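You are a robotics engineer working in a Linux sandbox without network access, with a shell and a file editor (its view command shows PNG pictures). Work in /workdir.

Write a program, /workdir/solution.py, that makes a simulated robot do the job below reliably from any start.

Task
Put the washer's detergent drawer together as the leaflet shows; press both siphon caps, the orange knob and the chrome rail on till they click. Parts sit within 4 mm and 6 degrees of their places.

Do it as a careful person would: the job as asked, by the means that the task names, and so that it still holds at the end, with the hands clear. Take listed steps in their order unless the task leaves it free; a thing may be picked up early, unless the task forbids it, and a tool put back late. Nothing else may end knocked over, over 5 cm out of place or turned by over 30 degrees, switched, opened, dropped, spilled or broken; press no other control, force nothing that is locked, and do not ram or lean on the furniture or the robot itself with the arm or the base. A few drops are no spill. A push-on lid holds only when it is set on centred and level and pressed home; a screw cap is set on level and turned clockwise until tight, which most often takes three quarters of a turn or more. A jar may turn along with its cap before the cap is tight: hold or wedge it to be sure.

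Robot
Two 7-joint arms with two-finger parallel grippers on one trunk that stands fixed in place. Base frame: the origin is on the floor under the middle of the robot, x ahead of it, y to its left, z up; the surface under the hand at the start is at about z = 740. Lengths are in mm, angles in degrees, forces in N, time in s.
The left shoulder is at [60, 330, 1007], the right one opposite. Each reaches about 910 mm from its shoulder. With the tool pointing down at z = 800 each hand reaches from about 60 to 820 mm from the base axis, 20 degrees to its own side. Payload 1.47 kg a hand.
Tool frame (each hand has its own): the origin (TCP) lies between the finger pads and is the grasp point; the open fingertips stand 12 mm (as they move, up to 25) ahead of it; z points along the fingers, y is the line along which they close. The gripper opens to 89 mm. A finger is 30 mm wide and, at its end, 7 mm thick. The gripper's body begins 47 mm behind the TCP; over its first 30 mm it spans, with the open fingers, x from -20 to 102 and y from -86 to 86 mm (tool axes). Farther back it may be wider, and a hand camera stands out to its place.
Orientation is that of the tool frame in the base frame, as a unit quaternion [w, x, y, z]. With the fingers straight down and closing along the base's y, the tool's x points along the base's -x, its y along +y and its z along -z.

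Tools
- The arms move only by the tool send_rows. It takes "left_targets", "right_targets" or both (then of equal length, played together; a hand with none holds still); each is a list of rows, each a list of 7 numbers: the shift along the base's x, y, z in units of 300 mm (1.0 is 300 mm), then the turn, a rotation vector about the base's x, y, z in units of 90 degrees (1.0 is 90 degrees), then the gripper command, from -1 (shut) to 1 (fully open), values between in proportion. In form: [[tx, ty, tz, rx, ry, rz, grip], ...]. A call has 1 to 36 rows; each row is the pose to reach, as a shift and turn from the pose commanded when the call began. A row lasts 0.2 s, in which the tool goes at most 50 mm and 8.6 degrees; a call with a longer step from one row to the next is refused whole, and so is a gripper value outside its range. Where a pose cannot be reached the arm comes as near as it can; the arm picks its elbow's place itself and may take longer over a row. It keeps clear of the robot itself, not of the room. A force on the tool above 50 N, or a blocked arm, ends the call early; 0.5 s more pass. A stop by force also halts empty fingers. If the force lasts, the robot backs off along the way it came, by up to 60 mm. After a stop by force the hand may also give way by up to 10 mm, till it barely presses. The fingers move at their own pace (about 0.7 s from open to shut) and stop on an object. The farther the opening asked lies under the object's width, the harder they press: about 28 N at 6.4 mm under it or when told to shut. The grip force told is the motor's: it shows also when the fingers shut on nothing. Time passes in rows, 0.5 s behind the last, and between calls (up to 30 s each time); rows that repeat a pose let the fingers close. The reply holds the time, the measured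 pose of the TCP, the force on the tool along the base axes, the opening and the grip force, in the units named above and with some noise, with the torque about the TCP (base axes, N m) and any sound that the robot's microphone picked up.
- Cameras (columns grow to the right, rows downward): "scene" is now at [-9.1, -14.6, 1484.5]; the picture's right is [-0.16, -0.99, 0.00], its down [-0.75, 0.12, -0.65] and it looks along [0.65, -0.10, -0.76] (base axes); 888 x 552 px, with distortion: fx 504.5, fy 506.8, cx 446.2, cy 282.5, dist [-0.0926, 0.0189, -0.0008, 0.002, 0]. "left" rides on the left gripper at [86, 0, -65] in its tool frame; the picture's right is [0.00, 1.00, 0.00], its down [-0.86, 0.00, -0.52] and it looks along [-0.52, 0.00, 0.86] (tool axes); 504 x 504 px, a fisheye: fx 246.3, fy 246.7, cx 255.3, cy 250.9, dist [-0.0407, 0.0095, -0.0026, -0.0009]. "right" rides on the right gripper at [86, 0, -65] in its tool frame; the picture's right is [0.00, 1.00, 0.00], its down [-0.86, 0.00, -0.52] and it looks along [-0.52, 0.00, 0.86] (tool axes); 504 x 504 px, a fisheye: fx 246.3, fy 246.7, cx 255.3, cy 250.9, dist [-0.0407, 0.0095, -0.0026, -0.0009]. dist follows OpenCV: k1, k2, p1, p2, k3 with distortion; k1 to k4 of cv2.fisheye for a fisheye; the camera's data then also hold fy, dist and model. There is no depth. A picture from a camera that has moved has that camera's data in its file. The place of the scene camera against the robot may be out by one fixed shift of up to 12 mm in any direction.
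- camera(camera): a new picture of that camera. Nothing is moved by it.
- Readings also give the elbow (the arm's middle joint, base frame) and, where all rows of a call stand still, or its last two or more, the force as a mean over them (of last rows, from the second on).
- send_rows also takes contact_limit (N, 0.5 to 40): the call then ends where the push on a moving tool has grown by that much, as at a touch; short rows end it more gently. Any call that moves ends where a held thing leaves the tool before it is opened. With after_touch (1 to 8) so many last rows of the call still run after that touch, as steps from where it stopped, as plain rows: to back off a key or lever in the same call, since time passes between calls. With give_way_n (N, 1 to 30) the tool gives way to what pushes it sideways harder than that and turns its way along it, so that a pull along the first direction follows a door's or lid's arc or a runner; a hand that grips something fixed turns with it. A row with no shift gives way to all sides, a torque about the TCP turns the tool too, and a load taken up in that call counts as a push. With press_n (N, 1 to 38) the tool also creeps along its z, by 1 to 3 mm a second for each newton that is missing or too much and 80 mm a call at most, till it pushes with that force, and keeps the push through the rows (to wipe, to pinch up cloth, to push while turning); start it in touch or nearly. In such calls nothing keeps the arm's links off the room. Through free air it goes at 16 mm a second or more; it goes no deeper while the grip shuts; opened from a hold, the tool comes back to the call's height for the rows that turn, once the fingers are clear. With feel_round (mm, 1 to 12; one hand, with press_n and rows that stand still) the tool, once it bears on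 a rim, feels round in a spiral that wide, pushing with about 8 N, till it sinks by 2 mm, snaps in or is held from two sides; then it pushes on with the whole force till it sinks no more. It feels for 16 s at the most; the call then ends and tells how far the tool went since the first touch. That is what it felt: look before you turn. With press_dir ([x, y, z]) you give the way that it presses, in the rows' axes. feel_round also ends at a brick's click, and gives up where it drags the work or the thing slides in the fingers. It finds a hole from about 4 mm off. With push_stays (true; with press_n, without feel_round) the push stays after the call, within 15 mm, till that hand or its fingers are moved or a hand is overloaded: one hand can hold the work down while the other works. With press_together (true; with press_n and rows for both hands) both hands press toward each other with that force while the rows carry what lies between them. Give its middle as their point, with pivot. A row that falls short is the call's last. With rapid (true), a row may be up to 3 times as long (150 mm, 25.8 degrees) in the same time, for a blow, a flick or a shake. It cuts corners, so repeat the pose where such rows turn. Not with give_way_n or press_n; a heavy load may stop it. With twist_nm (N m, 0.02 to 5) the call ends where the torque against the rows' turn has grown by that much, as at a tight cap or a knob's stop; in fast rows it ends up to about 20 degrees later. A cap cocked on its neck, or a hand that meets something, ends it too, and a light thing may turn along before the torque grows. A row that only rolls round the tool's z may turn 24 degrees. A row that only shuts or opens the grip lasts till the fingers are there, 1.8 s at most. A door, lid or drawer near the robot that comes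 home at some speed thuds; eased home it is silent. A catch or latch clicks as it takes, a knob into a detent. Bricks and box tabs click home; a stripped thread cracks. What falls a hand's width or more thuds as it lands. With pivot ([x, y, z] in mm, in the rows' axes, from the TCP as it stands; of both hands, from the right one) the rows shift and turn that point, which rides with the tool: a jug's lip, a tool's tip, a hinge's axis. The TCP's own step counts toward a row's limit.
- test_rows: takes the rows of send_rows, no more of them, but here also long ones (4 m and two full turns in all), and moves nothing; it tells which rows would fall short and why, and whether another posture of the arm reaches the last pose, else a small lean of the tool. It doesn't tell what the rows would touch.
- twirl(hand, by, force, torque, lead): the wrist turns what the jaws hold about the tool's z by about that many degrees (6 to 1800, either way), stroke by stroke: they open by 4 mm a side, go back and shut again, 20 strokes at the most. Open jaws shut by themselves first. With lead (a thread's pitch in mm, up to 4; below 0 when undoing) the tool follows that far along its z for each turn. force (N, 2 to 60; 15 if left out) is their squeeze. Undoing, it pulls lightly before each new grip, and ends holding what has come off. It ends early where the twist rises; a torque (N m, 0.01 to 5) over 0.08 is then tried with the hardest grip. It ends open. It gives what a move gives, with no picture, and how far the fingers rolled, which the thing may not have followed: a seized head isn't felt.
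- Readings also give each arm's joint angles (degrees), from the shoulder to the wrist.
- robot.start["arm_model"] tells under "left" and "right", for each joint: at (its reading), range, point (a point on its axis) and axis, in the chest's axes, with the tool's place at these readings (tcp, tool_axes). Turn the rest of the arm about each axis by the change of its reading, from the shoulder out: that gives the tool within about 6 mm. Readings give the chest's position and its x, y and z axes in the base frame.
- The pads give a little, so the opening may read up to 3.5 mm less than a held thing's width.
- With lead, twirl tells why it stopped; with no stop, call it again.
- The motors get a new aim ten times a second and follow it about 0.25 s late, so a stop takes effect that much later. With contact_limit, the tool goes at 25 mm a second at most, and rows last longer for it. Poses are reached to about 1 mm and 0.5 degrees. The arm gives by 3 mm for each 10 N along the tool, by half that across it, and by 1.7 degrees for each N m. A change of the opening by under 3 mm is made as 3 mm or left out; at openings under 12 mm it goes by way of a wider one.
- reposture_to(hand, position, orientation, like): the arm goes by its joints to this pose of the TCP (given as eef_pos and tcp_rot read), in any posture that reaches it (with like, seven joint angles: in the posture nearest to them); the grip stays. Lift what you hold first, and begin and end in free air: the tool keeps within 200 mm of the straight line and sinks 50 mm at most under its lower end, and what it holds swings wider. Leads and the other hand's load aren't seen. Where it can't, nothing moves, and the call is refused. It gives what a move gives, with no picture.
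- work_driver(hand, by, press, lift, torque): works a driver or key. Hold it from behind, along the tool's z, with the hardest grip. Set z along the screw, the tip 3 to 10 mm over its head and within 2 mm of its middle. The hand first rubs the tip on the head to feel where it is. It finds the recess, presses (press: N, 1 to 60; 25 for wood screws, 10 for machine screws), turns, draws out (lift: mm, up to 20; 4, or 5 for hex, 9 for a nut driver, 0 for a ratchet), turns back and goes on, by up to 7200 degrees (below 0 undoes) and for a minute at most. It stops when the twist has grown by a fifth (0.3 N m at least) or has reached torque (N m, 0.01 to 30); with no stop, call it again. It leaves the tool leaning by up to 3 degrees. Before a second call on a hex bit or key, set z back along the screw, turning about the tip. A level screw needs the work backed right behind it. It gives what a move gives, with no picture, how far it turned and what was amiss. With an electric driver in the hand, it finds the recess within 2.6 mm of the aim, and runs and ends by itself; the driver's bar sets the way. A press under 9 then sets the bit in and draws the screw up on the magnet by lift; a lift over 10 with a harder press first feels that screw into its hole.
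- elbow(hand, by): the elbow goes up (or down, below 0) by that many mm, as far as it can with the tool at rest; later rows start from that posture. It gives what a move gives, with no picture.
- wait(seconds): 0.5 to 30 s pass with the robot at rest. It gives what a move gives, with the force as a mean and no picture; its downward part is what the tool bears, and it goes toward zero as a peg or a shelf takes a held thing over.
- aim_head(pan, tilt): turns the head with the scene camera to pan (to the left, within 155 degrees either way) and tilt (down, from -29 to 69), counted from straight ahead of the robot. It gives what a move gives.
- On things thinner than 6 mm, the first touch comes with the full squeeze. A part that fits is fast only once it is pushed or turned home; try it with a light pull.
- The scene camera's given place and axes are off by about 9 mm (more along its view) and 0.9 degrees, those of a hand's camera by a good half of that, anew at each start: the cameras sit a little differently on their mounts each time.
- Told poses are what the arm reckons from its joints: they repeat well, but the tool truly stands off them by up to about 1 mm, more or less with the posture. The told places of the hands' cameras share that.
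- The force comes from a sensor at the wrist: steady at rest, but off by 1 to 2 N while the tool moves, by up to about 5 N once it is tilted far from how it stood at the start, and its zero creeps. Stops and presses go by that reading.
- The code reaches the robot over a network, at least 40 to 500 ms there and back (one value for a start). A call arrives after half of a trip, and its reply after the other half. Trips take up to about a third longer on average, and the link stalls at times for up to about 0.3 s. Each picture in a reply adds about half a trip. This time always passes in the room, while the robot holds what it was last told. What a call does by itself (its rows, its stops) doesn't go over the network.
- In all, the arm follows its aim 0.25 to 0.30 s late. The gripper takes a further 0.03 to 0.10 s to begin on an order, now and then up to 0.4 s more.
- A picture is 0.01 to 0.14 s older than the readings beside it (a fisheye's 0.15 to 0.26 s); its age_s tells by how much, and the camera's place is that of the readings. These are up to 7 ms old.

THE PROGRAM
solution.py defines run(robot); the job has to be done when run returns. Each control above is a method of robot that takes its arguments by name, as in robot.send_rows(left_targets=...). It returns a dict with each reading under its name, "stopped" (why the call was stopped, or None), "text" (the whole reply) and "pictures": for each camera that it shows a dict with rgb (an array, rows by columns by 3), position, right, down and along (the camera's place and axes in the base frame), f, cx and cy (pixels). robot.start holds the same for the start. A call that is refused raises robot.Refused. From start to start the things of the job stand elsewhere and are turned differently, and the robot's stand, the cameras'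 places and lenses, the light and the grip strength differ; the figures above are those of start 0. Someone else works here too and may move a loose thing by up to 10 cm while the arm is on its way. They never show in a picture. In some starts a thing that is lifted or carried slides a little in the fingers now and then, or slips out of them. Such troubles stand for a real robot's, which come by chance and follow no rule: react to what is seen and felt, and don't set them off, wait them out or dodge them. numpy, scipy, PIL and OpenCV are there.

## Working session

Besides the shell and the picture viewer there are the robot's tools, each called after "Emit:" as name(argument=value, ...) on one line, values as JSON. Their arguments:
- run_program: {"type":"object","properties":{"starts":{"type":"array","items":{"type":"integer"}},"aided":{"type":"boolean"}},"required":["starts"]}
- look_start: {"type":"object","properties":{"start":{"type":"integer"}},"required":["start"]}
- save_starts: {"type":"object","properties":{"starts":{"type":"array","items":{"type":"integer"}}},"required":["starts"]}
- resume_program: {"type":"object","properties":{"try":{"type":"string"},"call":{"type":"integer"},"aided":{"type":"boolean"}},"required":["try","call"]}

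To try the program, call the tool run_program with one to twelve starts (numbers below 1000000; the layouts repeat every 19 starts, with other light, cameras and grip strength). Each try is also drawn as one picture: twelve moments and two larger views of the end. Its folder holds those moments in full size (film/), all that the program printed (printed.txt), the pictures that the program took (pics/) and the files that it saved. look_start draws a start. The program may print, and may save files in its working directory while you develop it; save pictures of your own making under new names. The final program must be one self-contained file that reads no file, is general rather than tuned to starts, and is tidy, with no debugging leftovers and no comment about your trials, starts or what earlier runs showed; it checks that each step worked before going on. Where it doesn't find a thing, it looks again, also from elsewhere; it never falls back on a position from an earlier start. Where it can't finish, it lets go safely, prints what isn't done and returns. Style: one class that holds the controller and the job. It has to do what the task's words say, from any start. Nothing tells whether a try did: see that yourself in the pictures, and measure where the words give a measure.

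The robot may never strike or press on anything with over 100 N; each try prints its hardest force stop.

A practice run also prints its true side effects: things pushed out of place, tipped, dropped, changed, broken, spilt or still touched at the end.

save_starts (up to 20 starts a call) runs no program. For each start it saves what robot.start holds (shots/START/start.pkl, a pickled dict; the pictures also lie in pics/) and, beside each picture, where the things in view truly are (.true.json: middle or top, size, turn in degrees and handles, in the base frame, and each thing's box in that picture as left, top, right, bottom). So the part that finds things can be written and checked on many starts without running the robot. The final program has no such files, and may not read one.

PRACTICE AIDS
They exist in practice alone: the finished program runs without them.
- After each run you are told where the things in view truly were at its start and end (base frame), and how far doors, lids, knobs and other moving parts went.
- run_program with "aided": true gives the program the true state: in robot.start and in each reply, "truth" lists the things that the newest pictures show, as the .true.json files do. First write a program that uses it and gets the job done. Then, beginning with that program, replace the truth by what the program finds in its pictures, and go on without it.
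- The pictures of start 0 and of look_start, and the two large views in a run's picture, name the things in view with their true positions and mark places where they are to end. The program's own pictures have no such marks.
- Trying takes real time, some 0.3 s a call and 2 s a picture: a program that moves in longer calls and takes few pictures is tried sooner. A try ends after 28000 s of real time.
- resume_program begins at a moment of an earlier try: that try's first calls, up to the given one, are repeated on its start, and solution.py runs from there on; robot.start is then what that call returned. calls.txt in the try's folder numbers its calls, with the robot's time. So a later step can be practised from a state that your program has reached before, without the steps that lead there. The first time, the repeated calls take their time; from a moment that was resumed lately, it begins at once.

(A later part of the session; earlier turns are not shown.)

```bash
cd /workdir && cat src/2_vision.py src/3_hand.py
```

```text
# ---------------------------------------------------------------- pictures

View = namedtuple("View", "rgb pose lens fisheye grey blockers")
Match = namedtuple("Match", "points pixels across weights sides")
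Fit = namedtuple("Fit", "pose score matches")

# Colours as log chroma (red against blue, green against both), counted from grey.
OPPONENTS = unit(np.array([[1, 0, -1], [-1, 2, -1]]))
WOOD = np.array([0.31, 0.04])
COLOURS = {"blue cap": (-0.63, 0.05), "pink cap": (0.24, -0.36), "gate": (-0.64, 0.39), "divider": (0.94, 0.38),
           "insert": (-0.02, 0.45), "cover": (-0.69, 0.07), "knob": (0.90, 0.12)}


def project(view, points):
    local = (np.asarray(points, float) - view.pose[:3, 3]) @ view.pose[:3, :3]
    fx, fy, cx, cy, *k = view.lens
    x, y, z = np.moveaxis(local, -1, 0)
    if view.fisheye:
        radius = np.hypot(x, y) + 1e-9
        t = np.arctan2(radius, z)
        scale = t * np.polyval([*k[3::-1], 1], t * t) / radius
        u, v = x * scale, y * scale
    else:
        x, y = x / np.maximum(z, 1), y / np.maximum(z, 1)
        r2 = x * x + y * y
        scale = np.polyval([k[4], k[1], k[0], 1], r2)
        u = x * scale + 2 * k[2] * x * y + k[3] * (r2 + 2 * x * x)
        v = y * scale + 2 * k[3] * x * y + k[2] * (r2 + 2 * y * y)
    return np.stack([fx * u + cx, fy * v + cy], -1)


def on_height(view, pixel, height):
    """Where the pixel's ray meets the level plane of that height; None if it points away."""
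    fx, fy, cx, cy, *k = view.lens
    matrix = np.array([[fx, 0, cx], [0, fy, cy], [0, 0, 1]])
    undistort = cv2.fisheye.undistortPoints if view.fisheye else cv2.undistortPoints
    ray = view.pose[:3, :3] @ np.append(undistort(np.array([[pixel]], float), matrix, np.array(k)), 1)
    return view.pose[:3, 3] + ray * (height - view.pose[2, 3]) / ray[2] if unit(ray)[2] < -0.1 else None


def in_picture(view, pixels):
    size = np.array(view.rgb.shape[1::-1])
    inside = ((pixels > 6) & (pixels < size - 6)).all(-1)
    return inside & (length(pixels - view.lens[2:4], axis=-1) < 250) if view.fisheye else inside


def sample(image, pixels):
    pixels = np.clip(pixels, -9, 9999).astype(np.float32)
    return cv2.remap(image, pixels[..., 0], pixels[..., 1], cv2.INTER_CUBIC, borderMode=cv2.BORDER_REPLICATE)


def chroma(rgb):
    return np.log(np.maximum(rgb, 0) + np.float32(8)) @ OPPONENTS.T


def likeness(rgb, grey, colour):
    """0 to 1: how much the pixels look like that colour."""
    colour = np.asarray(colour)
    tint = chroma(rgb) - grey
    along = tint @ colour / (colour @ colour)
    across = np.abs(tint @ [-colour[1], colour[0]]) / (colour @ colour)
    least, spread = (0.5, 0.13) if angle_between(colour, WOOD) < 30 else (0.25, 0.25)
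    return (np.clip((along - least) / 0.25, 0, 1) * np.clip(2 - across / (spread * np.maximum(along, 0.5)), 0, 1)
            * np.clip((rgb.max(-1) - 15) / 15, 0, 1))


def hidden(eye, points, planes):
    """Which points lie behind one of the solids, seen from the eye."""
    blocked = np.zeros(len(points), bool)
    for faces in planes:
        start = faces[:, :3] @ eye + faces[:, 3] + 0.1
        slope = (points - eye) @ faces[:, :3].T + 1e-9
        cross = -start / slope
        blocked |= np.where(slope < 0, cross, 0).max(1) < np.minimum(np.where(slope > 0, cross, 1).min(1), 1)
    return blocked


def outline_mask(view, solids, size=None, corner=(0, 0)):
    mask = np.zeros(size or view.rgb.shape[:2], np.uint8)
    for solid in solids:
        if (moved(inverse(view.pose), solid)[:, 2] > 1).all():
            pixels = np.clip((project(view, solid) - corner) * 8, -3e4, 3e4).astype(np.int32)
            cv2.fillConvexPoly(mask, cv2.convexHull(pixels), 1, shift=3)
    return mask


def side_of(directions):
    """0 to 3: toward which of the four level sides each direction points most."""
    return np.round(np.arctan2(directions[:, 1], directions[:, 0]) / (np.pi / 2)).astype(int) % 4


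def find_edges(name, pose, view, reach, others):
    """Looks up to reach pixels across each visible edge of the model for its edge in the picture.

    Returns the model's points, the pixels found, the directions across, and a weight for each.
    """
    model = SHAPES[name]
    eye = moved(inverse(pose), view.pose[:3, 3])
    sees_a, sees_b = (((eye - model.points) * face).sum(1) > 0 for face in (model.face_a, model.face_b))
    outward = model.face_a + model.face_b
    if name == "shell":
        use = (model.face_a[:, 2] > 0.9) | (model.face_b[:, 2] > 0.9)
        outward = outward * [1, 1, 0]
    elif name in COLOURS or model is TRAY:
        use = sees_a != sees_b
        ray = unit(model.points[use] - eye)
        aside = unit(outward[use] - ray * (outward[use] * ray).sum(1, keepdims=True))
        use[use] = ~hidden(eye, eye + 3 * (model.points[use] + 1.5 * aside - eye), model.planes)
    else:
        use = sees_a | sees_b
    own = model.points[use]
    points = moved(pose, own)
    pixels = project(view, points)
    seen = in_picture(view, pixels)
    seen &= ~hidden(view.pose[:3, 3], points, planes_at(pose, model.planes) + others + view.blockers)
    if not seen.any():
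        return Match(own[:0], pixels[:0], pixels[:0], np.zeros(0), np.zeros(0, int))
    own, pixels = own[seen], pixels[seen]
    across = unit(project(view, moved(pose, own + 0.1 * model.tangents[use][seen])) - pixels) @ [[0, 1], [-1, 0]]
    out = project(view, moved(pose, own + 0.1 * outward[use][seen])) - pixels
    across *= np.where((across * out).sum(1) < 0, -1, 1)[:, None]
    offsets = np.arange(-reach - 2, reach + 2.1, 0.5)
    line = pixels[:, None] + offsets[:, None] * across[:, None]
    along = across[:, None] @ [[0, 1], [-1, 0]]
    image = view.rgb.astype(np.float32)
    profile = sum(sample(image, line + side * along) for side in (-1, 0, 1)) / 3
    step = profile[:, 3:-5] - profile[:, 5:-3]
    favour = 1.0
    if name in COLOURS:
        hue, behind = unit(np.exp((view.grey + COLOURS[name]) @ OPPONENTS)), unit(profile[:, 8:] + 8)
        strength = 1.5 * (step * unit(hue - behind * (behind @ hue)[..., None])).sum(2)
        like = likeness(profile, view.grey, COLOURS[name])
        favour = np.clip(2 * (np.maximum(like[:, :-8], like[:, 1:-7]) - like[:, 8:]), 0, 1)
    elif name == "shell":
        strength = step[..., 2]
    else:
        strength = -step.mean(2) if model is TRAY else length(step, axis=2) / 3 ** 0.5
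    strength = np.maximum(strength, 0)
    offsets = offsets[4:-4]
    peak = np.zeros_like(strength, bool)
    peak[:, 1:-1] = (strength[:, 1:-1] >= strength[:, :-2]) & (strength[:, 1:-1] > strength[:, 2:])
    merit = peak * favour * strength / (strength + 12)
    best = np.argmax(merit * np.exp(-0.7 * (offsets / reach) ** 2), 1).clip(1, len(offsets) - 2)
    index = np.arange(len(best))
    before, top, after = (strength[index, best + k] for k in (-1, 0, 1))
    found = offsets[best] + np.clip(0.25 * (before - after) / np.minimum(before - 2 * top + after, -1e-3), -0.25, 0.25)
    return Match(own, pixels + found[:, None] * across, across, np.clip(2.5 * merit[index, best] - 0.4, 0, 1),
                 side_of(outward[use][seen]))


def misses(view, pose, match):
    """How far each edge point of the model lies from its match, in pixels (from close by, in 0.7 mm)."""
    points = moved(pose, match.points)
    coarseness = np.minimum(length(points - view.pose[:3, 3], axis=1) / view.lens[0] / 0.7, 1)
    return ((project(view, points) - match.pixels) * match.across).sum(1) * coarseness


def solve(residuals, start, spread, weights, scale):
    """Robust least squares; spread is how far each unknown is expected to lie from zero."""
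    x = np.array(start, float)
    for _ in range(4):
        now = residuals(x)
        slopes = np.array([(residuals(x + 0.01 * e) - now) / 0.01 for e in np.eye(len(x))])
        weighted = slopes * weights / (1 + (now / scale) ** 2)
        x -= np.linalg.solve(weighted @ slopes.T + np.diag(spread ** -2.0), weighted @ now + x / spread ** 2)
    return x


def fit(name, guess, views, spread, others=(), reaches=(8, 5, 3, 2, 2), axes=np.eye(3)):
    """Moves the model onto its edges in the views; spread counts along and about the given axes.

    The score is the share of the visible edges, overall and side by side, found where the model has them.
    """
    centre = moved(guess, SHAPES[name].centre)

    def pose_at(step):
        return nudged(guess, np.r_[axes @ step[:3], axes @ step[3:]], centre)

    def residuals(step):
        pose = pose_at(step)
        return np.concatenate([misses(view, pose, match) for view, match in zip(views, matches)])

    x = np.zeros(6)
    for reach in reaches:
        matches = [find_edges(name, pose_at(x), view, reach, list(others)) for view in views]
        weights = np.concatenate([match.weights for match in matches])
        if len(weights) < 12:
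            return Fit(guess, 0.0, matches)
        x = solve(residuals, x, np.array(spread, float), weights, max(0.6, reach / 3))
    found, sides = weights * (np.abs(residuals(x)) < 1), np.concatenate([match.sides for match in matches])
    shares = np.bincount(sides, found, 4) / (np.bincount(sides, minlength=4) + 1)
    return Fit(pose_at(x), (found.mean() + shares.mean()) / 2, matches)


def best_fit(fits):
    return max(fits, key=lambda found: found.score, default=Fit(None, 0.0, []))


def from_above(view, centre, half, height, cell):
    """The picture as a map of the plane at that height (rows along x), its valid part, and its points."""
    xs, ys = (c + np.arange(-h, h, cell) for c, h in zip(centre, half))
    points = np.dstack([*np.meshgrid(xs, ys, indexing="ij"), np.full((len(xs), len(ys)), height)])
    pixels = project(view, points)
    return sample(view.rgb.astype(np.float32), pixels), in_picture(view, pixels), points


def outline_guesses(name, rest, view, centre, half, count, known=()):
    """Poses at which the top edges of a thing, resting so, best match the edges outside the known solids."""
    model = SHAPES[name]
    cell = {"shell": 2.5, "panel": 2.0, "rail": 1.5}.get(name, 4.0)
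    points, a, b = moved(rest, model.points), model.face_a @ rest[:3, :3].T, model.face_b @ rest[:3, :3].T
    top = (a[:, 2] > 0.9) | (b[:, 2] > 0.9)
    heights, counts = np.unique(points[top, 2].round(), return_counts=True)
    height = heights[counts.argmax()]
    top &= np.abs(points[:, 2] - height) < 1
    if model is TRAY:
        top &= (points * (a + b))[:, :2].sum(1) > 0
    spots, outward = points[top, :2] @ [1, 1j], unit((a + b)[top, :2]) @ [1, 1j]
    sides = side_of((a + b)[top])
    radius = int(np.abs(spots).max() / cell) + 2
    image, valid, grid = from_above(view, centre, np.add(half, radius * cell), height, cell)
    eye = view.pose[:3, 3]
    covered = hidden(eye, eye + 2 * (grid.reshape(-1, 3) - eye), [*known, *view.blockers]).reshape(valid.shape)
    valid &= cv2.dilate(np.uint8(covered), np.ones((5, 5))) == 0
    image = cv2.GaussianBlur(np.log(np.maximum(image[..., 0 if model is TRAY else 2], 0) + 20), (0, 0), 0.8)
    slope = (cv2.Sobel(image, -1, 0, 1) + 1j * cv2.Sobel(image, -1, 1, 0)) * valid
    slope /= np.abs(slope) + (0.25 if name == "rail" else 0.8)
    if name == "rail":
        slope, power = slope ** 2, 2
    else:
        slope, power = slope if model is TRAY else -slope, 1
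    field = np.dstack([slope.real, slope.imag]).astype(np.float32)
    guesses = []
    for yaw in np.arange(0, 360 if name == "shell" else 180, 3.0):
        turn = np.exp(1j * np.radians(yaw))
        cells, sign = spots * turn / cell + radius * (1 + 1j), (outward * turn) ** power
        patterns = np.zeros((4, 2 * radius + 1, 2 * radius + 1, 2), np.float32)
        for dx, dy in product((0, 1), (0, 1)):
            i, j = cells.real.astype(int) + dx, cells.imag.astype(int) + dy
            share = sign * (1 - np.abs(cells.real - i)) * (1 - np.abs(cells.imag - j)) / np.bincount(sides)[sides]
            np.add.at(patterns, (sides, i, j), np.c_[share.real, share.imag])
        scores = sum(np.sqrt(cv2.matchTemplate(field, pattern, cv2.TM_CCORR).clip(0)) for pattern in patterns)
        for _ in range(2):
            _, score, _, (j, i) = cv2.minMaxLoc(scores)
            guesses.append((score, level(*grid[i + radius, j + radius, :2], 0, yaw) @ rest))
            cv2.circle(scores, (j, i), int(20 / cell), -1e9, -1)
    chosen = []
    for _, pose in sorted(guesses, key=lambda guess: -guess[0]):
        if len(chosen) < count and all(length(pose[:3, 3] - other[:3, 3]) > 12
                                       or length(spin_vector(pose @ inverse(other))) > 15 for other in chosen):
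            chosen.append(pose)
    return chosen


def colour_guesses(name, rests, view, floor, known):
    """The resting poses whose outlines best cover a patch of the part's colour.

    floor(point) gives the height of what a thing there rests on; known are solids to leave out.
    """
    model = SHAPES[name]
    mask = (likeness(cv2.GaussianBlur(view.rgb, (0, 0), 0.7), view.grey, COLOURS[name]) > 0.5).astype(np.uint8)
    mask = cv2.morphologyEx(mask * (1 - outline_mask(view, known)), cv2.MORPH_CLOSE, np.ones((3, 3)))
    count, labels, stats, middles = cv2.connectedComponentsWithStats(mask)
    guesses = []
    for label in range(1, count):
        x, y, w, h, area = stats[label]
        spot = on_height(view, middles[label], floor(view.pose[:3, 3]) + 15) if area > 25 else None
        if spot is None:
            continue
        cell = length(spot - view.pose[:3, 3]) / view.lens[0]
        if not 0.45 < np.hypot(w, h) * cell / np.ptp(model.corners, axis=0).max() < 2.2:
            continue
        pad = max(w, h) // 2
        patch = np.pad(labels[y:y + h, x:x + w] == label, pad)
        corner = np.array([x - pad, y - pad])
        tried = []
        for rest, yaw in product(rests, range(0, 360, 15)):
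            pose, aim = level(0, 0, floor(spot), yaw) @ rest, middles[label]
            for _ in range(2):
                middle = moved(pose, model.centre)
                target = on_height(view, aim, middle[2])
                pose = shifted(pose, (spot if target is None else target) - middle)
                drawn = outline_mask(view, [moved(pose, solid) for solid in model.solids], patch.shape, corner)
                moments = cv2.moments(drawn)
                aim = aim + middles[label] - corner - np.divide([moments["m10"], moments["m01"]], moments["m00"] + 1e-9)
            tried.append(((drawn & patch).sum() / (drawn | patch).sum(), pose))
        guesses += sorted(tried, key=lambda guess: -guess[0])[:3 * len(rests)]
    return [pose for overlap, pose in sorted(guesses, key=lambda guess: -guess[0]) if overlap > 0.45][:4 * len(rests)]


# ---------------------------------------------------------------- the hands

HANDS = ("left", "right")
SIDE = {"left": 1, "right": -1}
OTHER = {"left": "right", "right": "left"}
SHOULDER = {hand: np.array([60, 330 * SIDE[hand], 1007]) for hand in HANDS}
PARKED = {hand: np.array([420.0, 380 * SIDE[hand], 1000]) for hand in HANDS}
OPEN = 89.0
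REACH = 642.0  # from the shoulder to the wrist
TWIST = 125.0  # the wrist's turn to either side
HOVER = 55.0  # from here the last look is taken before a grasp
DOWN = np.diag([1.0, -1.0, -1.0])
CAMERA = frame((86, 0, -65), spin(Y * -31.2) @ spin(Z * 90))


def tool_axes(heading=0.0, pitch=0.0, roll=0.0):
    """Fingers down with the camera toward the heading; pitch leans them toward the camera's side."""
    return spin(Z * heading) @ spin(X * roll) @ spin(Y * -pitch) @ DOWN


def looking_at(point, distance, heading=0.0, pitch=0.0):
    """The tool pose that has the point in the middle of the hand's picture."""
    axes = tool_axes(heading, pitch)
    return frame(point - axes @ moved(CAMERA, Z * distance), axes)


def fingertip(gap):
    """How far the fingers end ahead of the TCP at this opening."""
    return np.interp(gap, (0, 12, 26, 46, 70, 89), (24.3, 25.2, 25.0, 23.3, 18.6, 12.2))


def gripper_solids(gap):
    tip, inner = fingertip(gap), gap / 2
    finger = [box((-15, 15), (inner, inner + 7), (tip - 11, tip)),
              box((-15, 15), (inner, inner + 12.5), (tip - 40, tip - 11)),
              np.vstack([box((-13, 13), (inner, inner + 42), (tip - 40,)), box((-13, 13), (6, 50), (-50,))])]
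    return finger + [solid * [1, -1, 1] for solid in finger] + [box((-27, 27), (-50, 50), (-200, -46))]


@cache
def gripper(gap):
    return shape(*gripper_solids(gap), box((62, 104), (-16, 16), (-90, -47)), box((-45, 62), (-45, 45), (-280, -100)),
                 spacing=4)


def stretch(hand, pose):
    """The least distance from the shoulder at which the wrist can stand for this tool pose."""
    x, y, z = moved(inverse(pose), SHOULDER[hand])
    return np.hypot(np.hypot(x, y) - 76, z + 247)


def inward(hand, pose):
    return unit((SHOULDER[hand] - pose[:3, 3]) * [1, 1, 0])


def posture(pose, ahead=0.0):
    """Place, heading and lean of the tool, with the heading within half a turn of ahead."""
    upright = pose[:3, :3] @ DOWN
    heading = 2 * bearing(Rotation.from_matrix(upright).as_quat()[[3, 2]])
    return np.r_[pose[:3, 3], ahead + wrap(heading - ahead), spin_vector(spin(Z * -heading) @ upright)[:2]]


def path(hand, start, end, pace):
    """Poses at most pace mm apart that set off and arrive gently and spare the wrist its dead zone."""
    ahead = bearing((start + end)[:3, 3] / 2 - SHOULDER[hand])
    first, last = posture(start, ahead), posture(end, ahead)
    change = last - first
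    rows = max(length(change[:3]) / pace, length(change[3:]) / 7.5)
    count = int(rows) + (3 if rows > 1 and pace > 10 else 1)
    speeds = np.minimum(np.minimum(np.arange(count) + 1, count - np.arange(count)) / 2.5, 1) if pace > 10 else np.ones(count)
    steps = first + np.outer(np.cumsum(speeds) / speeds.sum(), change)
    return [frame(step[:3], spin(Z * step[3]) @ spin([*step[4:], 0]) @ DOWN) for step in steps]


# ---------------------------------------------------------------- the parts, in the order of the leaflet

# tray: on which side it is supplied. supplied: how it is turned there (None: it is round).
# seat: its place in the shell. entry: the height at which its underside hangs clear of the shell.
# early: how far above its seat it may be let go. top: where it is pressed.
# grips: (cost, middle, closing direction, width). rests: the turns in which it can lie, the usual one first.
Part = namedtuple("Part", "tray supplied seat entry early top snaps grips rests")
Grasp = namedtuple("Grasp", "cost tool width held direct opening", defaults=(0,))
Hold = namedtuple("Hold", "hand name pose width")


def cap(x):
    return Part("left", None, (x, 60, 12), 56, 12, (0, 0, 54.3), True,
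                [(0, (0, 0, 44), Y, 26), (30, (0, 0, 27), Z, 54)], (Y * 86, Y * 0, Y * 180))


def plate(x, y):
    return Part("left", -90, (x, y, 4), 57, 16, (0, 0, 62), False,
                [(0, (0, 0, 53), Y, 12), (12, (0, 0, 56), X, 26)], (X * 0, X * 85))


PARTS = {
    "blue cap": cap(3.2),
    "pink cap": cap(52.6),
    "gate": plate(-49.5, -5),
    "divider": plate(52.7, 12),
    "insert": Part("right", -90, (52.7, -65, 4), 57, 16, (0, 29, 58), False,
                   [(0, (0, 0, 54), Y, 60), (5, (0, 0, 54), X, 46)], (X * 0, X * 90, Y * 90)),
    "cover": Part("right", 0, (3.2, -53, 42), 58, 2, (0, 0, 25), False,
                  [(0, (0, 0, 19), Y, 30), (5, (0, 0, 19), X, 14)], (X * 0,)),
    "knob": Part("left", None, (-49.5, 76.5, 50), 65, 2, (0, 0, 16.3), True,
                 [(0, (0, 0, 10), unit(Y - X), 24)], (X * 0, X * 90)),
    "panel": Part("right", -90, (0, -116, 4), 56, 16, (0, 0, 77), False,
                  [(0, (0, 0, 63), Y, 13.5), (0, (-68, 0, 34.5), Z, 69), (0, (68, 0, 34.5), Z, 69)],
                  (X * 0, X * 90, X * -90)),
    "rail": Part("right", -90, (0, -116, 74), 88, 0, (0, 0, 15), True, [(0, (0, 0, 8), Y, 22)], (X * 0,)),
}


def resting(name, turn):
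    """The part turned so, with its middle over the origin and its lowest point on the level plane."""
    model, pose = SHAPES[name], frame(axes=spin(turn))
    pose = shifted(pose, -moved(pose, model.centre))
    return shifted(pose, -Z * moved(pose, model.corners)[:, 2].min())


def equivalents(name, pose):
    """The poses that the part may be taken to have, given that it looks the same in them."""
    part, standing = PARTS[name], abs(pose[2, 2]) > 0.8
    if name == "panel":
        turns = [0]
    elif part.supplied is not None:
        turns = [180 * (abs(wrap(bearing(pose[:3, 0]) - part.supplied)) > 90)] if standing else [0, 180]
    elif standing:
        turns = range(0, 360, 20)
    else:
        turns = [bearing(pose[2, :2]) - bearing(part.grips[0][2]) + turn for turn in (90, -90)]
    return [pose @ level(0, 0, 0, turn) for turn in turns]


def twist(hand, tool):
    """How far the hand's camera is turned from pointing away from the shoulder."""
    ahead = bearing(tool[:3, 3] - SHOULDER[hand])
    return posture(tool, ahead)[3] - ahead


def placeable(held):
    """Whether the wrist can hold a part upright over the shell, given its pose in the tool frame."""
    return held[2, 2] < -0.68 and abs(posture(inverse(held))[3]) < 100


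def passable(hand, held):
    """Whether the hand has the part by its top and bottom, the top toward the other hand."""
    return held[1, 2] * SIDE[hand] > 0.9


def grasps(name, hand, pose, now):
    """Every way of taking the part that the arm reaches, the easiest from its present pose first."""
    found = []
    rolls = (0, 3, -3, 6, -6, 9, -9) + ((20, -20) if SHAPES[name] is CAP else ())
    for part, (cost, middle, closing, width), side in product(equivalents(name, pose), PARTS[name].grips, (1, -1)):
        middle, across = moved(part, middle), side * part[:3, :3] @ closing
        slant = np.degrees(np.arcsin(np.clip(across[2], -1, 1)))
        heading = bearing(across) + 90
        turn = abs(wrap(heading - bearing(middle - SHOULDER[hand])))
        if abs(slant) > 30 or turn > TWIST:
            continue
        for pitch, roll in product((0, 12, -12, 24, -24, 45, 55), rolls):
            axes = tool_axes(heading, pitch, roll - slant)
            squared = nudged(part, np.r_[0, 0, 0, turn_onto(across, axes[:, 1])], middle)
            tool = frame(middle + axes @ (pitch / 8, 0, -fingertip(width)), axes)
            limit = REACH if pitch < 30 else 450
            if max(stretch(hand, tool), stretch(hand, tool @ frame(Z * -HOVER))) > limit:
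                continue
            held = inverse(tool) @ squared
            effort = cost + 0.5 * abs(pitch) + 5 * min(abs(roll), 10) + 0.05 * turn
            effort += 0.05 * length(spin_vector(tool @ inverse(now)))
            options = [(effort + (250 if name == "panel" and passable(hand, held) else 300), False)]
            if placeable(held):
                facing, *lean = posture(inverse(held))[3:]
                options.append((effort + 0.1 * abs(facing) + 0.7 * length(lean), True))
            found += [Grasp(total + 3 * (9 - depth), tool @ frame(Z * depth), width, shifted(held, Z * -depth), direct)
                      for (total, direct), depth in product(options, (9, 6, 3))]
    return sorted(found, key=lambda grasp: grasp.cost)
```

```bash
cd /workdir && sed -n 1,420p src/4_job.py
```

```text
# ---------------------------------------------------------------- the job

TABLE = 740.0  # roughly; its height is taken by touch
CLEAR = 96.0  # above the table: everything on it is lower than this
CROSS_WALL = np.array([3.25, -7.25, 30.0])  # the shell is carried by this point
WALL_JOINT = np.array([-20.25, -7.25, 50.0])  # and its height is felt here
NUDGES = ((0, 0), (0, -0.9), (0, 0.9), (1.2, 0), (-1.2, 0))  # tried in turn where a part does not go in
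ATTEMPTS = 6


class Setback(Exception):
    """A step did not go as planned."""


class DrawerAssembly:
    def __init__(self, robot):
        self.robot, self.reading = robot, robot.start
        self.opening = dict.fromkeys(HANDS, OPEN)
        self.mount = dict.fromkeys(("scene", *HANDS), np.eye(4))
        self.grey = {}
        self.table = TABLE
        self.bench = None  # the place on the table to work at
        self.at = {}  # where each thing was last seen
        self.held = None
        self.fitted = []  # the parts in the shell
        self.fallen = set()
        self.missed = []  # tool poses at which a grasp came to nothing
        self.clicked = False

    # ------------------------------------------------------------ moving

    def tool(self, hand):
        axes = Rotation.from_quat(np.roll(self.reading[f"{hand}_tcp_rot"], -1)).as_matrix()
        return frame(self.reading[f"{hand}_eef_pos"], axes)

    def gap(self, hand):
        return self.reading[f"{hand}_finger_gap"]

    def holding(self, hand):
        return self.held is not None and self.held.hand == hand

    def held_pose(self):
        return self.tool(self.held.hand) @ self.held.pose

    def send(self, hand, poses, **options):
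        """Plays the poses, listening for a click and minding that the held part is still there."""
        start, grip = self.tool(hand), 2 * self.opening[hand] / OPEN - 1
        rows = [np.r_[(pose - start)[:3, 3] / 300, spin_vector(pose @ inverse(start)) / 90, grip].tolist()
                for pose in poses]
        self.reading = self.robot.send_rows(**{f"{hand}_targets": rows}, **options)
        self.clicked |= bool(re.search(r"heard:.*(snap|click)", self.reading["text"]))
        if self.held and (self.gap(self.held.hand) < self.held.width - 6 or "left the tool" in self.reading["text"]):
            name, pose, self.held = self.held.name, self.held_pose(), None
            self.at[name] = shifted(pose, Z * (self.table - moved(pose, SHAPES[name].corners)[:, 2].min()))
            self.fallen.add(name)
            raise Setback(f"the {name} slipped out of the fingers")

    def move(self, hand, goal, gap=None, pace=45):
        """Goes to the goal through free air."""
        if gap is not None:
            self.opening[hand] = gap
        poses = path(hand, self.tool(hand), goal, pace)
        if len(poses) > 22:
            self.move(hand, poses[len(poses) // 2], pace=pace)
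            return self.move(hand, goal, pace=pace)
        self.send(hand, poses + [goal])
        if self.reading["stopped"]:
            raise Setback(self.reading["stopped"])
        tool = self.tool(hand)
        if length((goal - tool)[:3, 3]) > 15 or length(spin_vector(goal @ inverse(tool))) > 5:
            raise Setback(f"the {hand} hand does not reach that far")

    def touch(self, hand, shift, force, pace=2):
        """Goes slowly by that shift, or until the tool is pushed; returns whether it was."""
        start = self.tool(hand)
        count = int(min(length(shift) / pace + 1, 36))
        self.send(hand, [shifted(start, shift * (n + 1) / count) for n in range(count)], contact_limit=force)
        return bool(self.reading["stopped"])

    def grip(self, hand, gap):
        self.opening[hand] = float(np.clip(gap, 0, OPEN))
        self.send(hand, [self.tool(hand)] * 2)

    def above(self, hand, pose):
        """The pose, raised till the hand and its load pass over everything, and kept within reach."""
        corners = [gripper(26).corners, gripper(round(self.opening[hand])).corners]
        if self.holding(hand):
            corners.append(moved(self.held.pose, SHAPES[self.held.name].corners))
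        pose = shifted(pose, Z * max(self.table + CLEAR - moved(pose, np.vstack(corners))[:, 2].min(), 0))
        return shifted(pose, inward(hand, pose) * max(stretch(hand, pose) - REACH + 10, 0))

    def rise(self, hand):
        goal = self.above(hand, self.tool(hand))
        if goal[2, 3] > self.tool(hand)[2, 3] + 3:
            self.move(hand, goal, pace=25)

    def travel(self, hand, goal, gap=None):
        """Goes up, across and down to the goal."""
        self.rise(hand)
        over = self.above(hand, goal)
        self.move(hand, over, gap)
        if over[2, 3] > goal[2, 3]:
            self.move(hand, goal, pace=20)

    def park(self, hand):
        if length(self.tool(hand)[:3, 3] - PARKED[hand]) > 20:
            self.travel(hand, frame(PARKED[hand], DOWN))

    def reset_arm(self, hand):
        """Takes the arm to its waiting place, in a posture with every joint far from its ends."""
        tool = self.tool(hand)
        if length(tool[:3, 3] - PARKED[hand]) > 150 or tool[2, 3] < self.table + 200:
            self.send(hand, path(hand, tool, frame(PARKED[hand], tool[:3, :3]), 45))
        self.reading = self.robot.reposture_to(hand=hand, position=PARKED[hand].tolist(), orientation=[0, 1, 0, 0],
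                                               like=[0, 0, 0, 115, 0, 65, 0])

    def hand_for(self, point):
        """The hand on the point's side; the other one is taken out of its way."""
        hand = "left" if point[1] > 0 else "right"
        if (point[1] - self.tool(OTHER[hand])[1, 3]) * SIDE[hand] < 230:
            self.park(OTHER[hand])
        return hand

    def hand_near(self, name):
        return min(HANDS, key=lambda hand: length((self.tool(hand)[:3, 3] - self.middle(name))[:2]))

    # ------------------------------------------------------------ what is where

    def planes(self, *without):
        return [faces for name, pose in self.at.items() if name not in without and SHAPES[name] is not TRAY
                for faces in planes_at(pose, SHAPES[name].planes)]

    def solids(self, names):
        return [moved(self.at[name], solid) for name in names for solid in SHAPES[name].solids]

    def middle(self, name):
        return moved(self.at[name], SHAPES[name].centre)

    def seat(self, name):
        return self.at["shell"] @ frame(PARTS[name].seat)

    def tips_at(self, point):
        """The tool pose, square to the shell, with the shut fingertips at that point of it."""
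        return self.at["shell"] @ frame(point + Z * fingertip(0), DOWN)

    def set_shell(self, pose):
        self.at["shell"] = level(*pose[:2, 3], self.table, bearing(pose[:3, 0]))
        self.at.update({name: self.seat(name) for name in self.fitted})

    def floor(self, point):
        """The height of the tray or table under the point."""
        on_tray = any((np.abs(moved(inverse(self.at[f"{side} tray"]), point)[:2]) < (125, 120)).all() for side in HANDS)
        return self.table + 4 * on_tray

    def room(self, pose, gap, names):
        """How far the gripper stays from the table and from these things."""
        hand = gripper(round(gap))
        points = moved(pose, hand.points)
        least = points[:, 2].min() - self.table
        for name in names:
            model, place = SHAPES[name], self.at[name]
            own = moved(inverse(place), points)
            near = ((own > model.corners.min(0) - 8) & (own < model.corners.max(0) + 8)).all(1)
            if near.any():
                least = min(least, clearance(own[near], model.planes).min(),
                            clearance(moved(inverse(pose) @ place, model.points), hand.planes).min())
        return least

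    # ------------------------------------------------------------ looking

    def picture(self, camera):
        shot = self.robot.camera(camera=camera)["pictures"][camera]
        axes = Rotation.from_matrix(np.array([shot["right"], shot["down"], shot["along"]]).T).as_matrix()
        lens = np.array([shot["f"], shot["fy"], shot["cx"], shot["cy"], *shot["dist"]])
        blockers = [planes_of(moved(self.tool(hand), solid)) for hand in HANDS
                    for solid in gripper_solids(self.gap(hand))]
        view = View(np.ascontiguousarray(shot["rgb"]), frame(shot["position"], axes) @ self.mount[camera], lens,
                    camera != "scene", None, blockers)
        if camera not in self.grey:
            image, valid, _ = from_above(view, (380, 0), (70, 450), TABLE, 5)
            self.grey[camera] = np.median(chroma(image[valid]), axis=0) - WOOD
        return view._replace(grey=self.grey[camera])

    def find_large(self, name, view, centre, half):
        """The best fit for the shell or a tray within that stretch of the table."""
        spread = (12, 12, 12, 1, 1, 5) if name == "shell" else (10, 10, 1, 0.3, 0.3, 5)
        guesses = outline_guesses(name, level(0, 0, self.table), view, centre[:2], half, 3)
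        found = best_fit(fit(name, guess, [view], spread) for guess in guesses)
        ray = found.pose[:3, 3] + 30 * Z - view.pose[:3, 3]
        place = found.pose[:3, 3] + ray * (self.table - found.pose[2, 3]) / ray[2]
        return found._replace(pose=level(*place, bearing(found.pose[:3, 0])))

    def survey(self):
        """Finds the shell with the head's camera, and returns the picture."""
        for pan, tilt in ((0, 52), (15, 46), (-15, 46)):
            self.reading = self.robot.aim_head(pan=pan, tilt=tilt)
            view = self.picture("scene")
            found = self.find_large("shell", view, (530, 0), (290, 320))
            if found.score > 0.45:
                self.set_shell(found.pose)
                return view
        raise Setback("the shell is not to be seen")

    def find_shell(self, hand):
        """Finds the shell from close above; asks the head's camera if it is not where it was."""
        for _ in range(2):
            self.travel(hand, looking_at(moved(self.at["shell"], Z * 50), 230, 0, 31), gap=OPEN)
            found = self.find_large("shell", self.picture(hand), self.at["shell"][:3, 3], (125, 125))
            if found.score > 0.6:
                return self.set_shell(found.pose)
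            self.park(hand)
            self.survey()
        raise Setback("the shell is not where it seemed to be")

    def refit_shell(self, views, covers=()):
        """Brings the shell's place up to date from these pictures."""
        found = fit("shell", self.at["shell"], views, (5, 5, 0.5, 0.2, 0.2, 2), [*self.planes("shell"), *covers])
        if found.score < 0.5:
            raise Setback("the shell has been moved")
        self.set_shell(found.pose)

    def guesses(self, name, view, centre, turns):
        """Rough poses for a loose part that rests in one of these turns."""
        rests = [resting(name, turn) for turn in turns]
        if name in COLOURS:
            return colour_guesses(name, rests, view, self.floor, self.solids(self.fitted))
        known = [planes_of(solid) for solid in self.solids(["shell", *self.fitted])]
        if name == "rail":
            known += [faces for side in HANDS for faces in planes_at(self.at[f"{side} tray"], TRAY.planes[1:])]
        found = [pose for rest in rests for pose in outline_guesses(
            name, shifted(rest, Z * self.floor(centre)), view, centre[:2], (130, 130), 3, known)]
        if name == "panel":
            found += [nudged(pose, np.r_[0, 0, 0, Z * 180], moved(pose, SHAPES[name].centre)) for pose in found]
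        return found

    def locate(self, name, view, centre, thorough):
        """The best fit for a loose part: where it was, else resting as usual, else resting in any way."""
        if name in self.fallen:
            spread = (8, 8, 3, 5, 5, 10)
        else:
            spread = (8, 8, 0.7, 3, 3, 10) if SHAPES[name] is CAP else (8, 8, 0.3, 0.2, 0.2, 10)
        rests, others = PARTS[name].rests, self.planes(name)
        found = fit(name, self.at[name], [view], spread, others) if name in self.at else best_fit([])
        for turns in (rests[:1], rests[1:]) if thorough else (rests[:1],):
            if found.score < (0.85 if name in self.fallen else 0.7):
                found = best_fit([found, *(fit(name, guess, [view], spread, others)
                                           for guess in self.guesses(name, view, centre, turns))])
        return found

    def observe(self, hand, centre, wanted):
        """Takes a picture and notes the loose things near the centre; returns whether the wanted part is seen."""
        view = self.picture(hand)
        tray = f"{hand} tray"
        found = best_fit(fit(tray, self.at[tray] @ level(0, 0, 0, turn), [view], (15, 15, 0.3, 0.2, 0.2, 5),
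                             reaches=(25, 12, 6, 3, 2)) for turn in (0, 90))
        if found.score > 0.5:
            self.at[tray] = found.pose
        seen = False
        for name, part in PARTS.items():
            near = length((self.middle(name) - centre)[:2]) < 200 if name in self.at else part.tray == hand
            if name == wanted or near and name not in (*self.fitted, "rail"):
                found = self.locate(name, view, centre, name == wanted)
                if found.score > 0.55:
                    self.at[name] = found.pose
                    seen |= name == wanted
        return seen

    def search(self, name):
        """Looks for the part where it should be, from three sides, and then all over the table."""
        likely = self.middle(name) if name in self.at else self.at[f"{PARTS[name].tray} tray"][:3, 3]
        sweep = sorted((self.bench + (x, y, 0) for x, y in product((-20, 150, 320), range(-540, 400, 180))),
                       key=lambda spot: length(spot - likely))
        for centre, heading, pitch in [(likely, 0, 31), (likely, 30, 20), (likely, -30, 40),
                                       *((spot, 0, 31) for spot in sweep)]:
            hand = self.hand_for(centre)
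            self.travel(hand, looking_at(centre, 270, heading, pitch), gap=OPEN)
            if self.observe(hand, centre, name):
                return
        raise Setback(f"the {name} is not to be seen")

    def find_in_hand(self, views):
        """Measures how the held part sits in the fingers, where it may have slid or swung."""
        hand, name, held, _ = self.held
        tool, found = self.tool(hand), best_fit([])
        for slide, swing in product((0, 9), (0, 12, -12)):
            if found.score < 0.65:
                guess = tool @ nudged(held, np.r_[Z * slide, Y * swing], Z * 15)
                found = best_fit([found, fit(name, guess, views, (4, 1, 4, 1, 6, 1), self.planes(), axes=tool[:3, :3])])
        if found.score < 0.35:
            self.put_down()
            raise Setback(f"the {name} is not to be made out in the hand")
        self.held = self.held._replace(pose=inverse(tool) @ found.pose)

    # ------------------------------------------------------------ getting ready

    def look_around(self):
        """Finds the shell, the trays, and a bare stretch of table within easy reach of both hands."""
        for hand in HANDS:
            self.reset_arm(hand)
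        view = self.survey()
        for side in HANDS:
            self.at[f"{side} tray"] = self.find_large(f"{side} tray", view, (620, 260 * SIDE[side]), (200, 200)).pose
        image, valid, grid = from_above(view, (450, 0), (300, 500), self.table, 5)
        shell = cv2.dilate(outline_mask(view, [moved(self.at["shell"], SHAPES["shell"].corners)]), np.ones((9, 9)))
        bare = valid & (length(chroma(image) - view.grey - WOOD, axis=-1) < 0.17)
        taken = cv2.blur(np.float32(~bare & (sample(shell, project(view, grid)) == 0)), (65, 49))
        self.bench = grid.reshape(-1, 3)[np.argmin(3000 * taken + length(grid[..., :2] - (440, 0), axis=-1))]

    def bring_shell(self):
        """Sets the shell down at the place of work, its front toward the right hand."""
        hand = self.hand_for(self.middle("shell"))
        for _ in range(3):
            self.find_shell(hand)
            shell = self.at["shell"]
            if length((shell[:3, 3] - self.bench)[:2]) < 30 and abs(bearing(shell[:3, 0])) < 10:
                return
            self.travel(hand, self.tips_at(CROSS_WALL + Z * 45), gap=24)
            self.refit_shell([self.picture(hand)])
            self.move(hand, self.tips_at(CROSS_WALL + Z * 36), pace=20)
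            if self.touch(hand, Z * -36, 6, pace=4):
                raise Setback("the fingers landed on the shell")
            self.grip(hand, 0)
            goal = shifted(level(*self.bench) @ inverse(self.at["shell"]) @ self.tool(hand), Z * 35)
            held = inverse(self.tool(hand)) @ self.at["shell"]
            try:
                self.move(hand, shifted(self.tool(hand), Z * 35), pace=12)
                self.move(hand, frame(goal[:3, 3], self.tool(hand)[:3, :3]), pace=25)
                self.move(hand, goal)
            finally:
                self.touch(hand, Z * -45, 4, pace=4)
                self.set_shell(self.tool(hand) @ held)
                self.grip(hand, 24)
        raise Setback("the shell does not stay at the place of work")

    def feel_table(self):
        """Takes the table's height from a light touch on the shell's walls."""
        hand = self.hand_near("shell")
        self.travel(hand, self.tips_at(WALL_JOINT + Z * 14), gap=0)
        if not self.touch(hand, Z * -26, 3):
            raise Setback("the shell is not under the fingers")
        self.table = self.tool(hand)[2, 3] - fingertip(0) - WALL_JOINT[2]
        self.set_shell(self.at["shell"])

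    def calibrate(self, hand):
        """Finds how the hand's camera sits on its mount from views of the shell from several sides."""
        self.park(OTHER[hand])
        views = []
        for heading, pitch, aside in ((-90, 0, (60, 0)), (-30, 31, (-30, -70)), (30, -10, (-30, 70)), (90, 0, (60, 0))):
            self.travel(hand, looking_at(moved(self.at["shell"], (*aside, 50)), 220, heading, pitch), gap=OPEN)
            views.append(self.picture(hand))
        singles = [fit("shell", self.at["shell"], [view], (15, 15, 15, 2, 2, 5), reaches=(16, 8, 5, 3, 2))
                   for view in views]
        matches = [single.matches[0] for single in singles]
        guess = level(*singles[0].pose[:2, 3], self.table, bearing(singles[0].pose[:3, 0]))

        def state(x):
            return nudged(guess, x[:6], guess[:3, 3]), frame(x[6:9], spin(x[9:]))

        def residuals(x):
            shell, mount = state(x)
            return np.concatenate([misses(view._replace(pose=view.pose @ mount), shell, match)
                                   for view, match in zip(views, matches)])

        x = np.zeros(12)
        for scale in (10, 2, 0.6):
            x = solve(residuals, x, np.array([30, 30, 0.03, 0.02, 0.02, 5, 5, 5, 10, 1, 1, 1]),
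                      np.concatenate([match.weights for match in matches]), scale)
        if min(single.score for single in singles) < 0.5 or np.mean(np.abs(residuals(x)) < 1) < 0.7:
            raise Setback("the views of the shell do not agree")
        shell, change = state(x)
        self.set_shell(shell)
        self.mount[hand] = self.mount[hand] @ change

    # ------------------------------------------------------------ taking a part

    def release_height(self, name, held, width):
        """How far above its seat the fingers still have room to let go of the part; None if nowhere."""
        return next((early for early in range(0, PARTS[name].early + 1, 2) if self.room(
            shifted(self.seat(name), Z * early) @ inverse(held), width + 5, ["shell", *self.fitted]) > 1), None)

    def choose_grasp(self, name, hand):
        """The easiest grasp that keeps the fingers off everything else, there and in the shell."""
        around = [other for other in self.at if other != name]
        for grasp in grasps(name, hand, self.at[name], self.tool(hand)):
            if any(length((grasp.tool - missed)[:3, 3]) < 5 and length(spin_vector(grasp.tool @ inverse(missed))) < 10
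                   for missed in self.missed):
                continue
            if self.room(grasp.tool, grasp.width, around) < 1.2:
                continue
            if grasp.direct and self.release_height(name, grasp.held, grasp.width) is None:
                continue
            for opening in (grasp.width + 18, grasp.width + 10):
                if all(self.room(grasp.tool @ frame(Z * -back), opening, self.at) > 1.2 for back in (0, 12, 30, 60)):
                    return grasp._replace(opening=min(opening, OPEN))
        self.missed.clear()
        raise Setback(f"there is no room to take the {name}")

    def take(self, name):
        """Picks the part up, after a last look from just above it."""
        hand = self.hand_for(self.middle(name))
        grasp = self.choose_grasp(name, hand)
        try:
            for _ in range(4):
                self.travel(hand, grasp.tool @ frame(Z * -HOVER), gap=grasp.opening)
                if not self.observe(hand, self.middle(name), name):
                    raise Setback(f"the {name} is gone from where it was")
                grasp = self.choose_grasp(name, hand)
                change = inverse(self.tool(hand)) @ grasp.tool @ frame(Z * -HOVER)
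                if length(change[:3, 3]) < 15 and length(spin_vector(change)) < 15:
                    break
            else:
                raise Setback(f"the {name} is seen in a new place each time")
            self.move(hand, grasp.tool @ frame(Z * -30), gap=grasp.opening, pace=20)
            self.close_on(hand, name, grasp.tool, grasp.held, grasp.width)
        except Setback:
            self.missed.append(grasp.tool)
            raise
        self.missed.clear()
        del self.at[name]
        self.move(hand, shifted(self.tool(hand), Z * 22), pace=6)
```

```bash
cd /workdir && sed -n 420,900p src/4_job.py
```

```text
        self.move(hand, shifted(self.tool(hand), Z * 22), pace=6)

    def close_on(self, hand, name, tool, held, width):
        """Goes the last of the way to the grasp by touch, and shuts the fingers on the part."""
        self.touch(hand, (tool - self.tool(hand))[:3, 3], 5, pace=4)
        short = (inverse(self.tool(hand)) @ tool)[:3, 3]
        if length(short) > 4:
            raise Setback(f"the fingers met something on the way to the {name}")
        self.grip(hand, width - 10)
        if not -4 < self.gap(hand) - width < 2.5:
            raise Setback(f"the fingers did not close on the {name}")
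        self.held = Hold(hand, name, shifted(held, short * [1, 0, 1]), self.gap(hand))

    def put_down(self):
        """Puts the held part on the bare table, as near as the wrist allows to how it is best taken again."""
        hand, name, held, _ = self.held
        model, part = SHAPES[name], self.held_pose()
        needed = np.ptp(model.corners, axis=0).max() / 2 + 60
        spot = max((self.bench + Y * SIDE[hand] * way for way in range(190, 340, 20)),
                   key=lambda spot: min(clearance(np.array([spot + 5 * Z]), self.planes())[0], needed))
        rest = min((resting(name, turn) @ level(0, 0, 0, half) for turn in PARTS[name].rests for half in (0, 180)),
                   key=lambda pose: length(pose[2, :3] - part[2, :3]))
        if PARTS[name].supplied is not None or abs(rest[2, 2]) > 0.8:
            part = frame(axes=spin(turn_onto(part[:3, :3] @ rest[2, :3], Z))) @ part
        if abs(part[2, 2]) > 0.8:
            turn = -bearing(part[:3, 0])
        else:
            turn = (-90 if name == "panel" else 120) * SIDE[hand] - bearing(part[:3, 2])
        wanted = twist(hand, frame(spot, spin(Z * turn) @ (part @ inverse(held))[:3, :3]))
        goal = frame(axes=spin(Z * (turn + np.clip(wanted, -TWIST, TWIST) - wanted))) @ part
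        goal = shifted(goal, spot - moved(goal, model.centre))
        goal = shifted(goal, Z * (self.table + 14 - moved(goal, model.corners)[:, 2].min()))
        self.hand_for(spot)
        self.travel(hand, goal @ inverse(held))
        self.touch(hand, Z * -22, 2)
        self.release(16)

    def release(self, margin):
        hand, name = self.held[:2]
        self.at[name], self.held = self.held_pose(), None
        self.grip(hand, self.gap(hand) + margin)
        self.move(hand, shifted(self.tool(hand), Z * 25), pace=10)

    def hand_over(self):
        """Passes a part that is held by its top and bottom to the other hand, which takes it as it goes in."""
        giver, name, held, _ = self.held
        taker, (_, middle, _, width) = OTHER[giver], PARTS[name].grips[0]
        self.park(taker)
        axes = tool_axes(roll=-45 * SIDE[giver])
        self.travel(giver, frame(self.bench + (150, 0, 180) - axes @ moved(held, SHAPES[name].centre), axes))
        wanted = frame(middle + Z * (fingertip(width) - 9), tool_axes(0 if self.held_pose()[0, 0] > 0 else 180))
        for back in (90, 45):
            self.move(taker, self.held_pose() @ wanted @ frame(Z * -back), gap=width + 30)
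            self.find_in_hand([self.picture(hand) for hand in HANDS])
        self.move(taker, self.held_pose() @ wanted @ frame(Z * -30), pace=15)
        self.close_on(taker, name, self.held_pose() @ wanted, inverse(wanted), width)
        self.grip(giver, OPEN)
        self.move(giver, self.tool(giver) @ frame(Z * -70), pace=15)
        self.park(giver)

    def fetch(self, name):
        """Ends with the part held so that it can be put in; takes a new grip on it as often as that needs."""
        for _ in range(6):
            if not self.held:
                self.search(name)
                self.take(name)
            hand, _, held, width = self.held
            if placeable(held) and self.release_height(name, held, width) is not None:
                return
            if name == "panel" and passable(hand, held):
                self.hand_over()
            else:
                self.put_down()
        raise Setback(f"the {name} cannot be taken the right way up")

    # ------------------------------------------------------------ fitting a part

    def measure(self):
        """Measures the held part against the shell with both hands' cameras."""
        views = [self.picture(hand) for hand in HANDS]
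        covers = planes_at(self.held_pose(), SHAPES[self.held.name].planes)
        self.refit_shell(views, covers)
        shell, covers = self.at["shell"], covers + self.planes("shell")
        seen = [fit("shell", shell, [view], (0.7, 0.7, 0.7, 0.1, 0.1, 0.2), covers, reaches=(3, 2)) for view in views]
        self.find_in_hand([view._replace(pose=shell @ inverse(found.pose) @ view.pose)
                           for view, found in zip(views, seen)])

    def over_seat(self, height):
        """The tool pose that holds the part square over its seat, its underside at that height in the shell."""
        name = self.held.name
        return shifted(self.seat(name), Z * (height - PARTS[name].seat[2])) @ inverse(self.held.pose)

    def line_up(self):
        """Brings the held part to just above its seat, till the pictures show it there."""
        hand, entry = self.held.hand, PARTS[self.held.name].entry
        for _ in range(4):
            self.measure()
            goal, tool = self.over_seat(entry), self.tool(hand)
            self.move(hand, goal, pace=15)
            if length((goal - tool)[:3, 3] * [1, 1, 0.2]) < 1.5 and length(spin_vector(goal @ inverse(tool))) < 1.5:
                return

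    def put_in(self):
        """Lowers the held part into its seat by touch, and lets go only once it is in."""
        hand, name, _, width = self.held
        part, watcher = PARTS[name], OTHER[hand]
        self.rise(hand)
        self.travel(watcher, looking_at(moved(self.at["shell"], (*part.seat[:2], part.entry + 15)), 290,
                                        90 * SIDE[watcher], -29), gap=OPEN)
        self.travel(hand, self.above(hand, self.over_seat(part.entry)))
        for nudge in NUDGES:
            self.line_up()
            if any(nudge):
                self.move(hand, shifted(self.over_seat(part.entry), self.at["shell"][:3, :2] @ nudge), pace=10)
            early = self.release_height(name, self.held.pose, width) or 0
            self.touch(hand, Z * (part.seat[2] + (early or -6) - part.entry), 12)
            if (self.held_pose() - self.seat(name))[2, 3] < early + 6.5:
                self.release(6)
                self.fitted.append(name)
                self.at[name] = self.seat(name)
                return
            self.move(hand, self.over_seat(part.entry), pace=10)
        raise Setback(f"the {name} does not go in")

    def press(self, name):
        """Feels with shut fingers how high the part stands, and pushes it home: if it snaps on, till it clicks."""
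        part, hand = PARTS[name], self.hand_near(name)
        top = moved(frame(part.seat), part.top)
        self.travel(hand, self.tips_at(top + Z * 32), gap=0)
        self.refit_shell([self.picture(hand)])
        home = self.tips_at(top)
        self.move(hand, shifted(home, Z * (part.early + 10)), pace=15)
        touched = self.touch(hand, Z * -(part.early + 18), 4)
        for _ in range(3):
            proud = (self.tool(hand) - home)[2, 3]
            if not touched or proud < -3:
                break
            if proud < 2.5 and (self.clicked or not part.snaps):
                return self.move(hand, shifted(home, Z * 25), pace=12)
            # The arm yields outward under the push; the slant makes up for that.
            touched = self.touch(hand, 32 * (0.18 * inward(hand, home) - Z), 38 if part.snaps and proud < 4 else 15, 1.5)
        self.fitted.remove(name)
        self.fallen.add(name)
        raise Setback(f"the {name} is not home")

    def fit_part(self, name):
        if name not in self.fitted:
            self.fetch(name)
            self.clicked = False
            self.put_in()
        self.press(name)

    # ------------------------------------------------------------ the whole job

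    def stand_back(self):
        """Lets go of whatever the fingers have met and takes both arms to their waiting places."""
        for hand in HANDS:
            if not self.holding(hand) and self.opening[hand] < self.gap(hand) - 1:
                self.grip(hand, self.gap(hand) + 10)
        for hand in sorted(HANDS, key=self.holding):
            self.rise(hand)
            self.reset_arm(hand)

    def persist(self, step, *arguments):
        """Does the step; after a setback it stands back, finds the shell again and begins the step afresh."""
        for attempt in range(ATTEMPTS):
            try:
                if attempt:
                    self.stand_back()
                if attempt and self.bench is not None:
                    self.find_shell(OTHER[self.held.hand] if self.held else self.hand_for(self.middle("shell")))
                return step(*arguments)
            except (Setback, self.robot.Refused) as setback:
                print(f"Setback: {setback}.")
        raise Setback("too many setbacks in one step")

    def prepare(self):
        for step in (self.look_around, self.bring_shell, self.feel_table):
            self.persist(step)
        first = self.hand_near("shell")
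        for hand in (first, OTHER[first]):
            self.persist(self.calibrate, hand)

    def run(self):
        done = []
        try:
            self.prepare()
            for name in PARTS:
                self.persist(self.fit_part, name)
                done.append(name)
            print("The drawer is put together.")
        except Setback as setback:
            print(f"Given up after {setback}. Not done: {', '.join(name for name in PARTS if name not in done)}.")
        for step in ([self.put_down] if self.held else []) + [self.stand_back]:
            with suppress(Setback, self.robot.Refused):
                step()


def run(robot):
    DrawerAssembly(robot).run()
```

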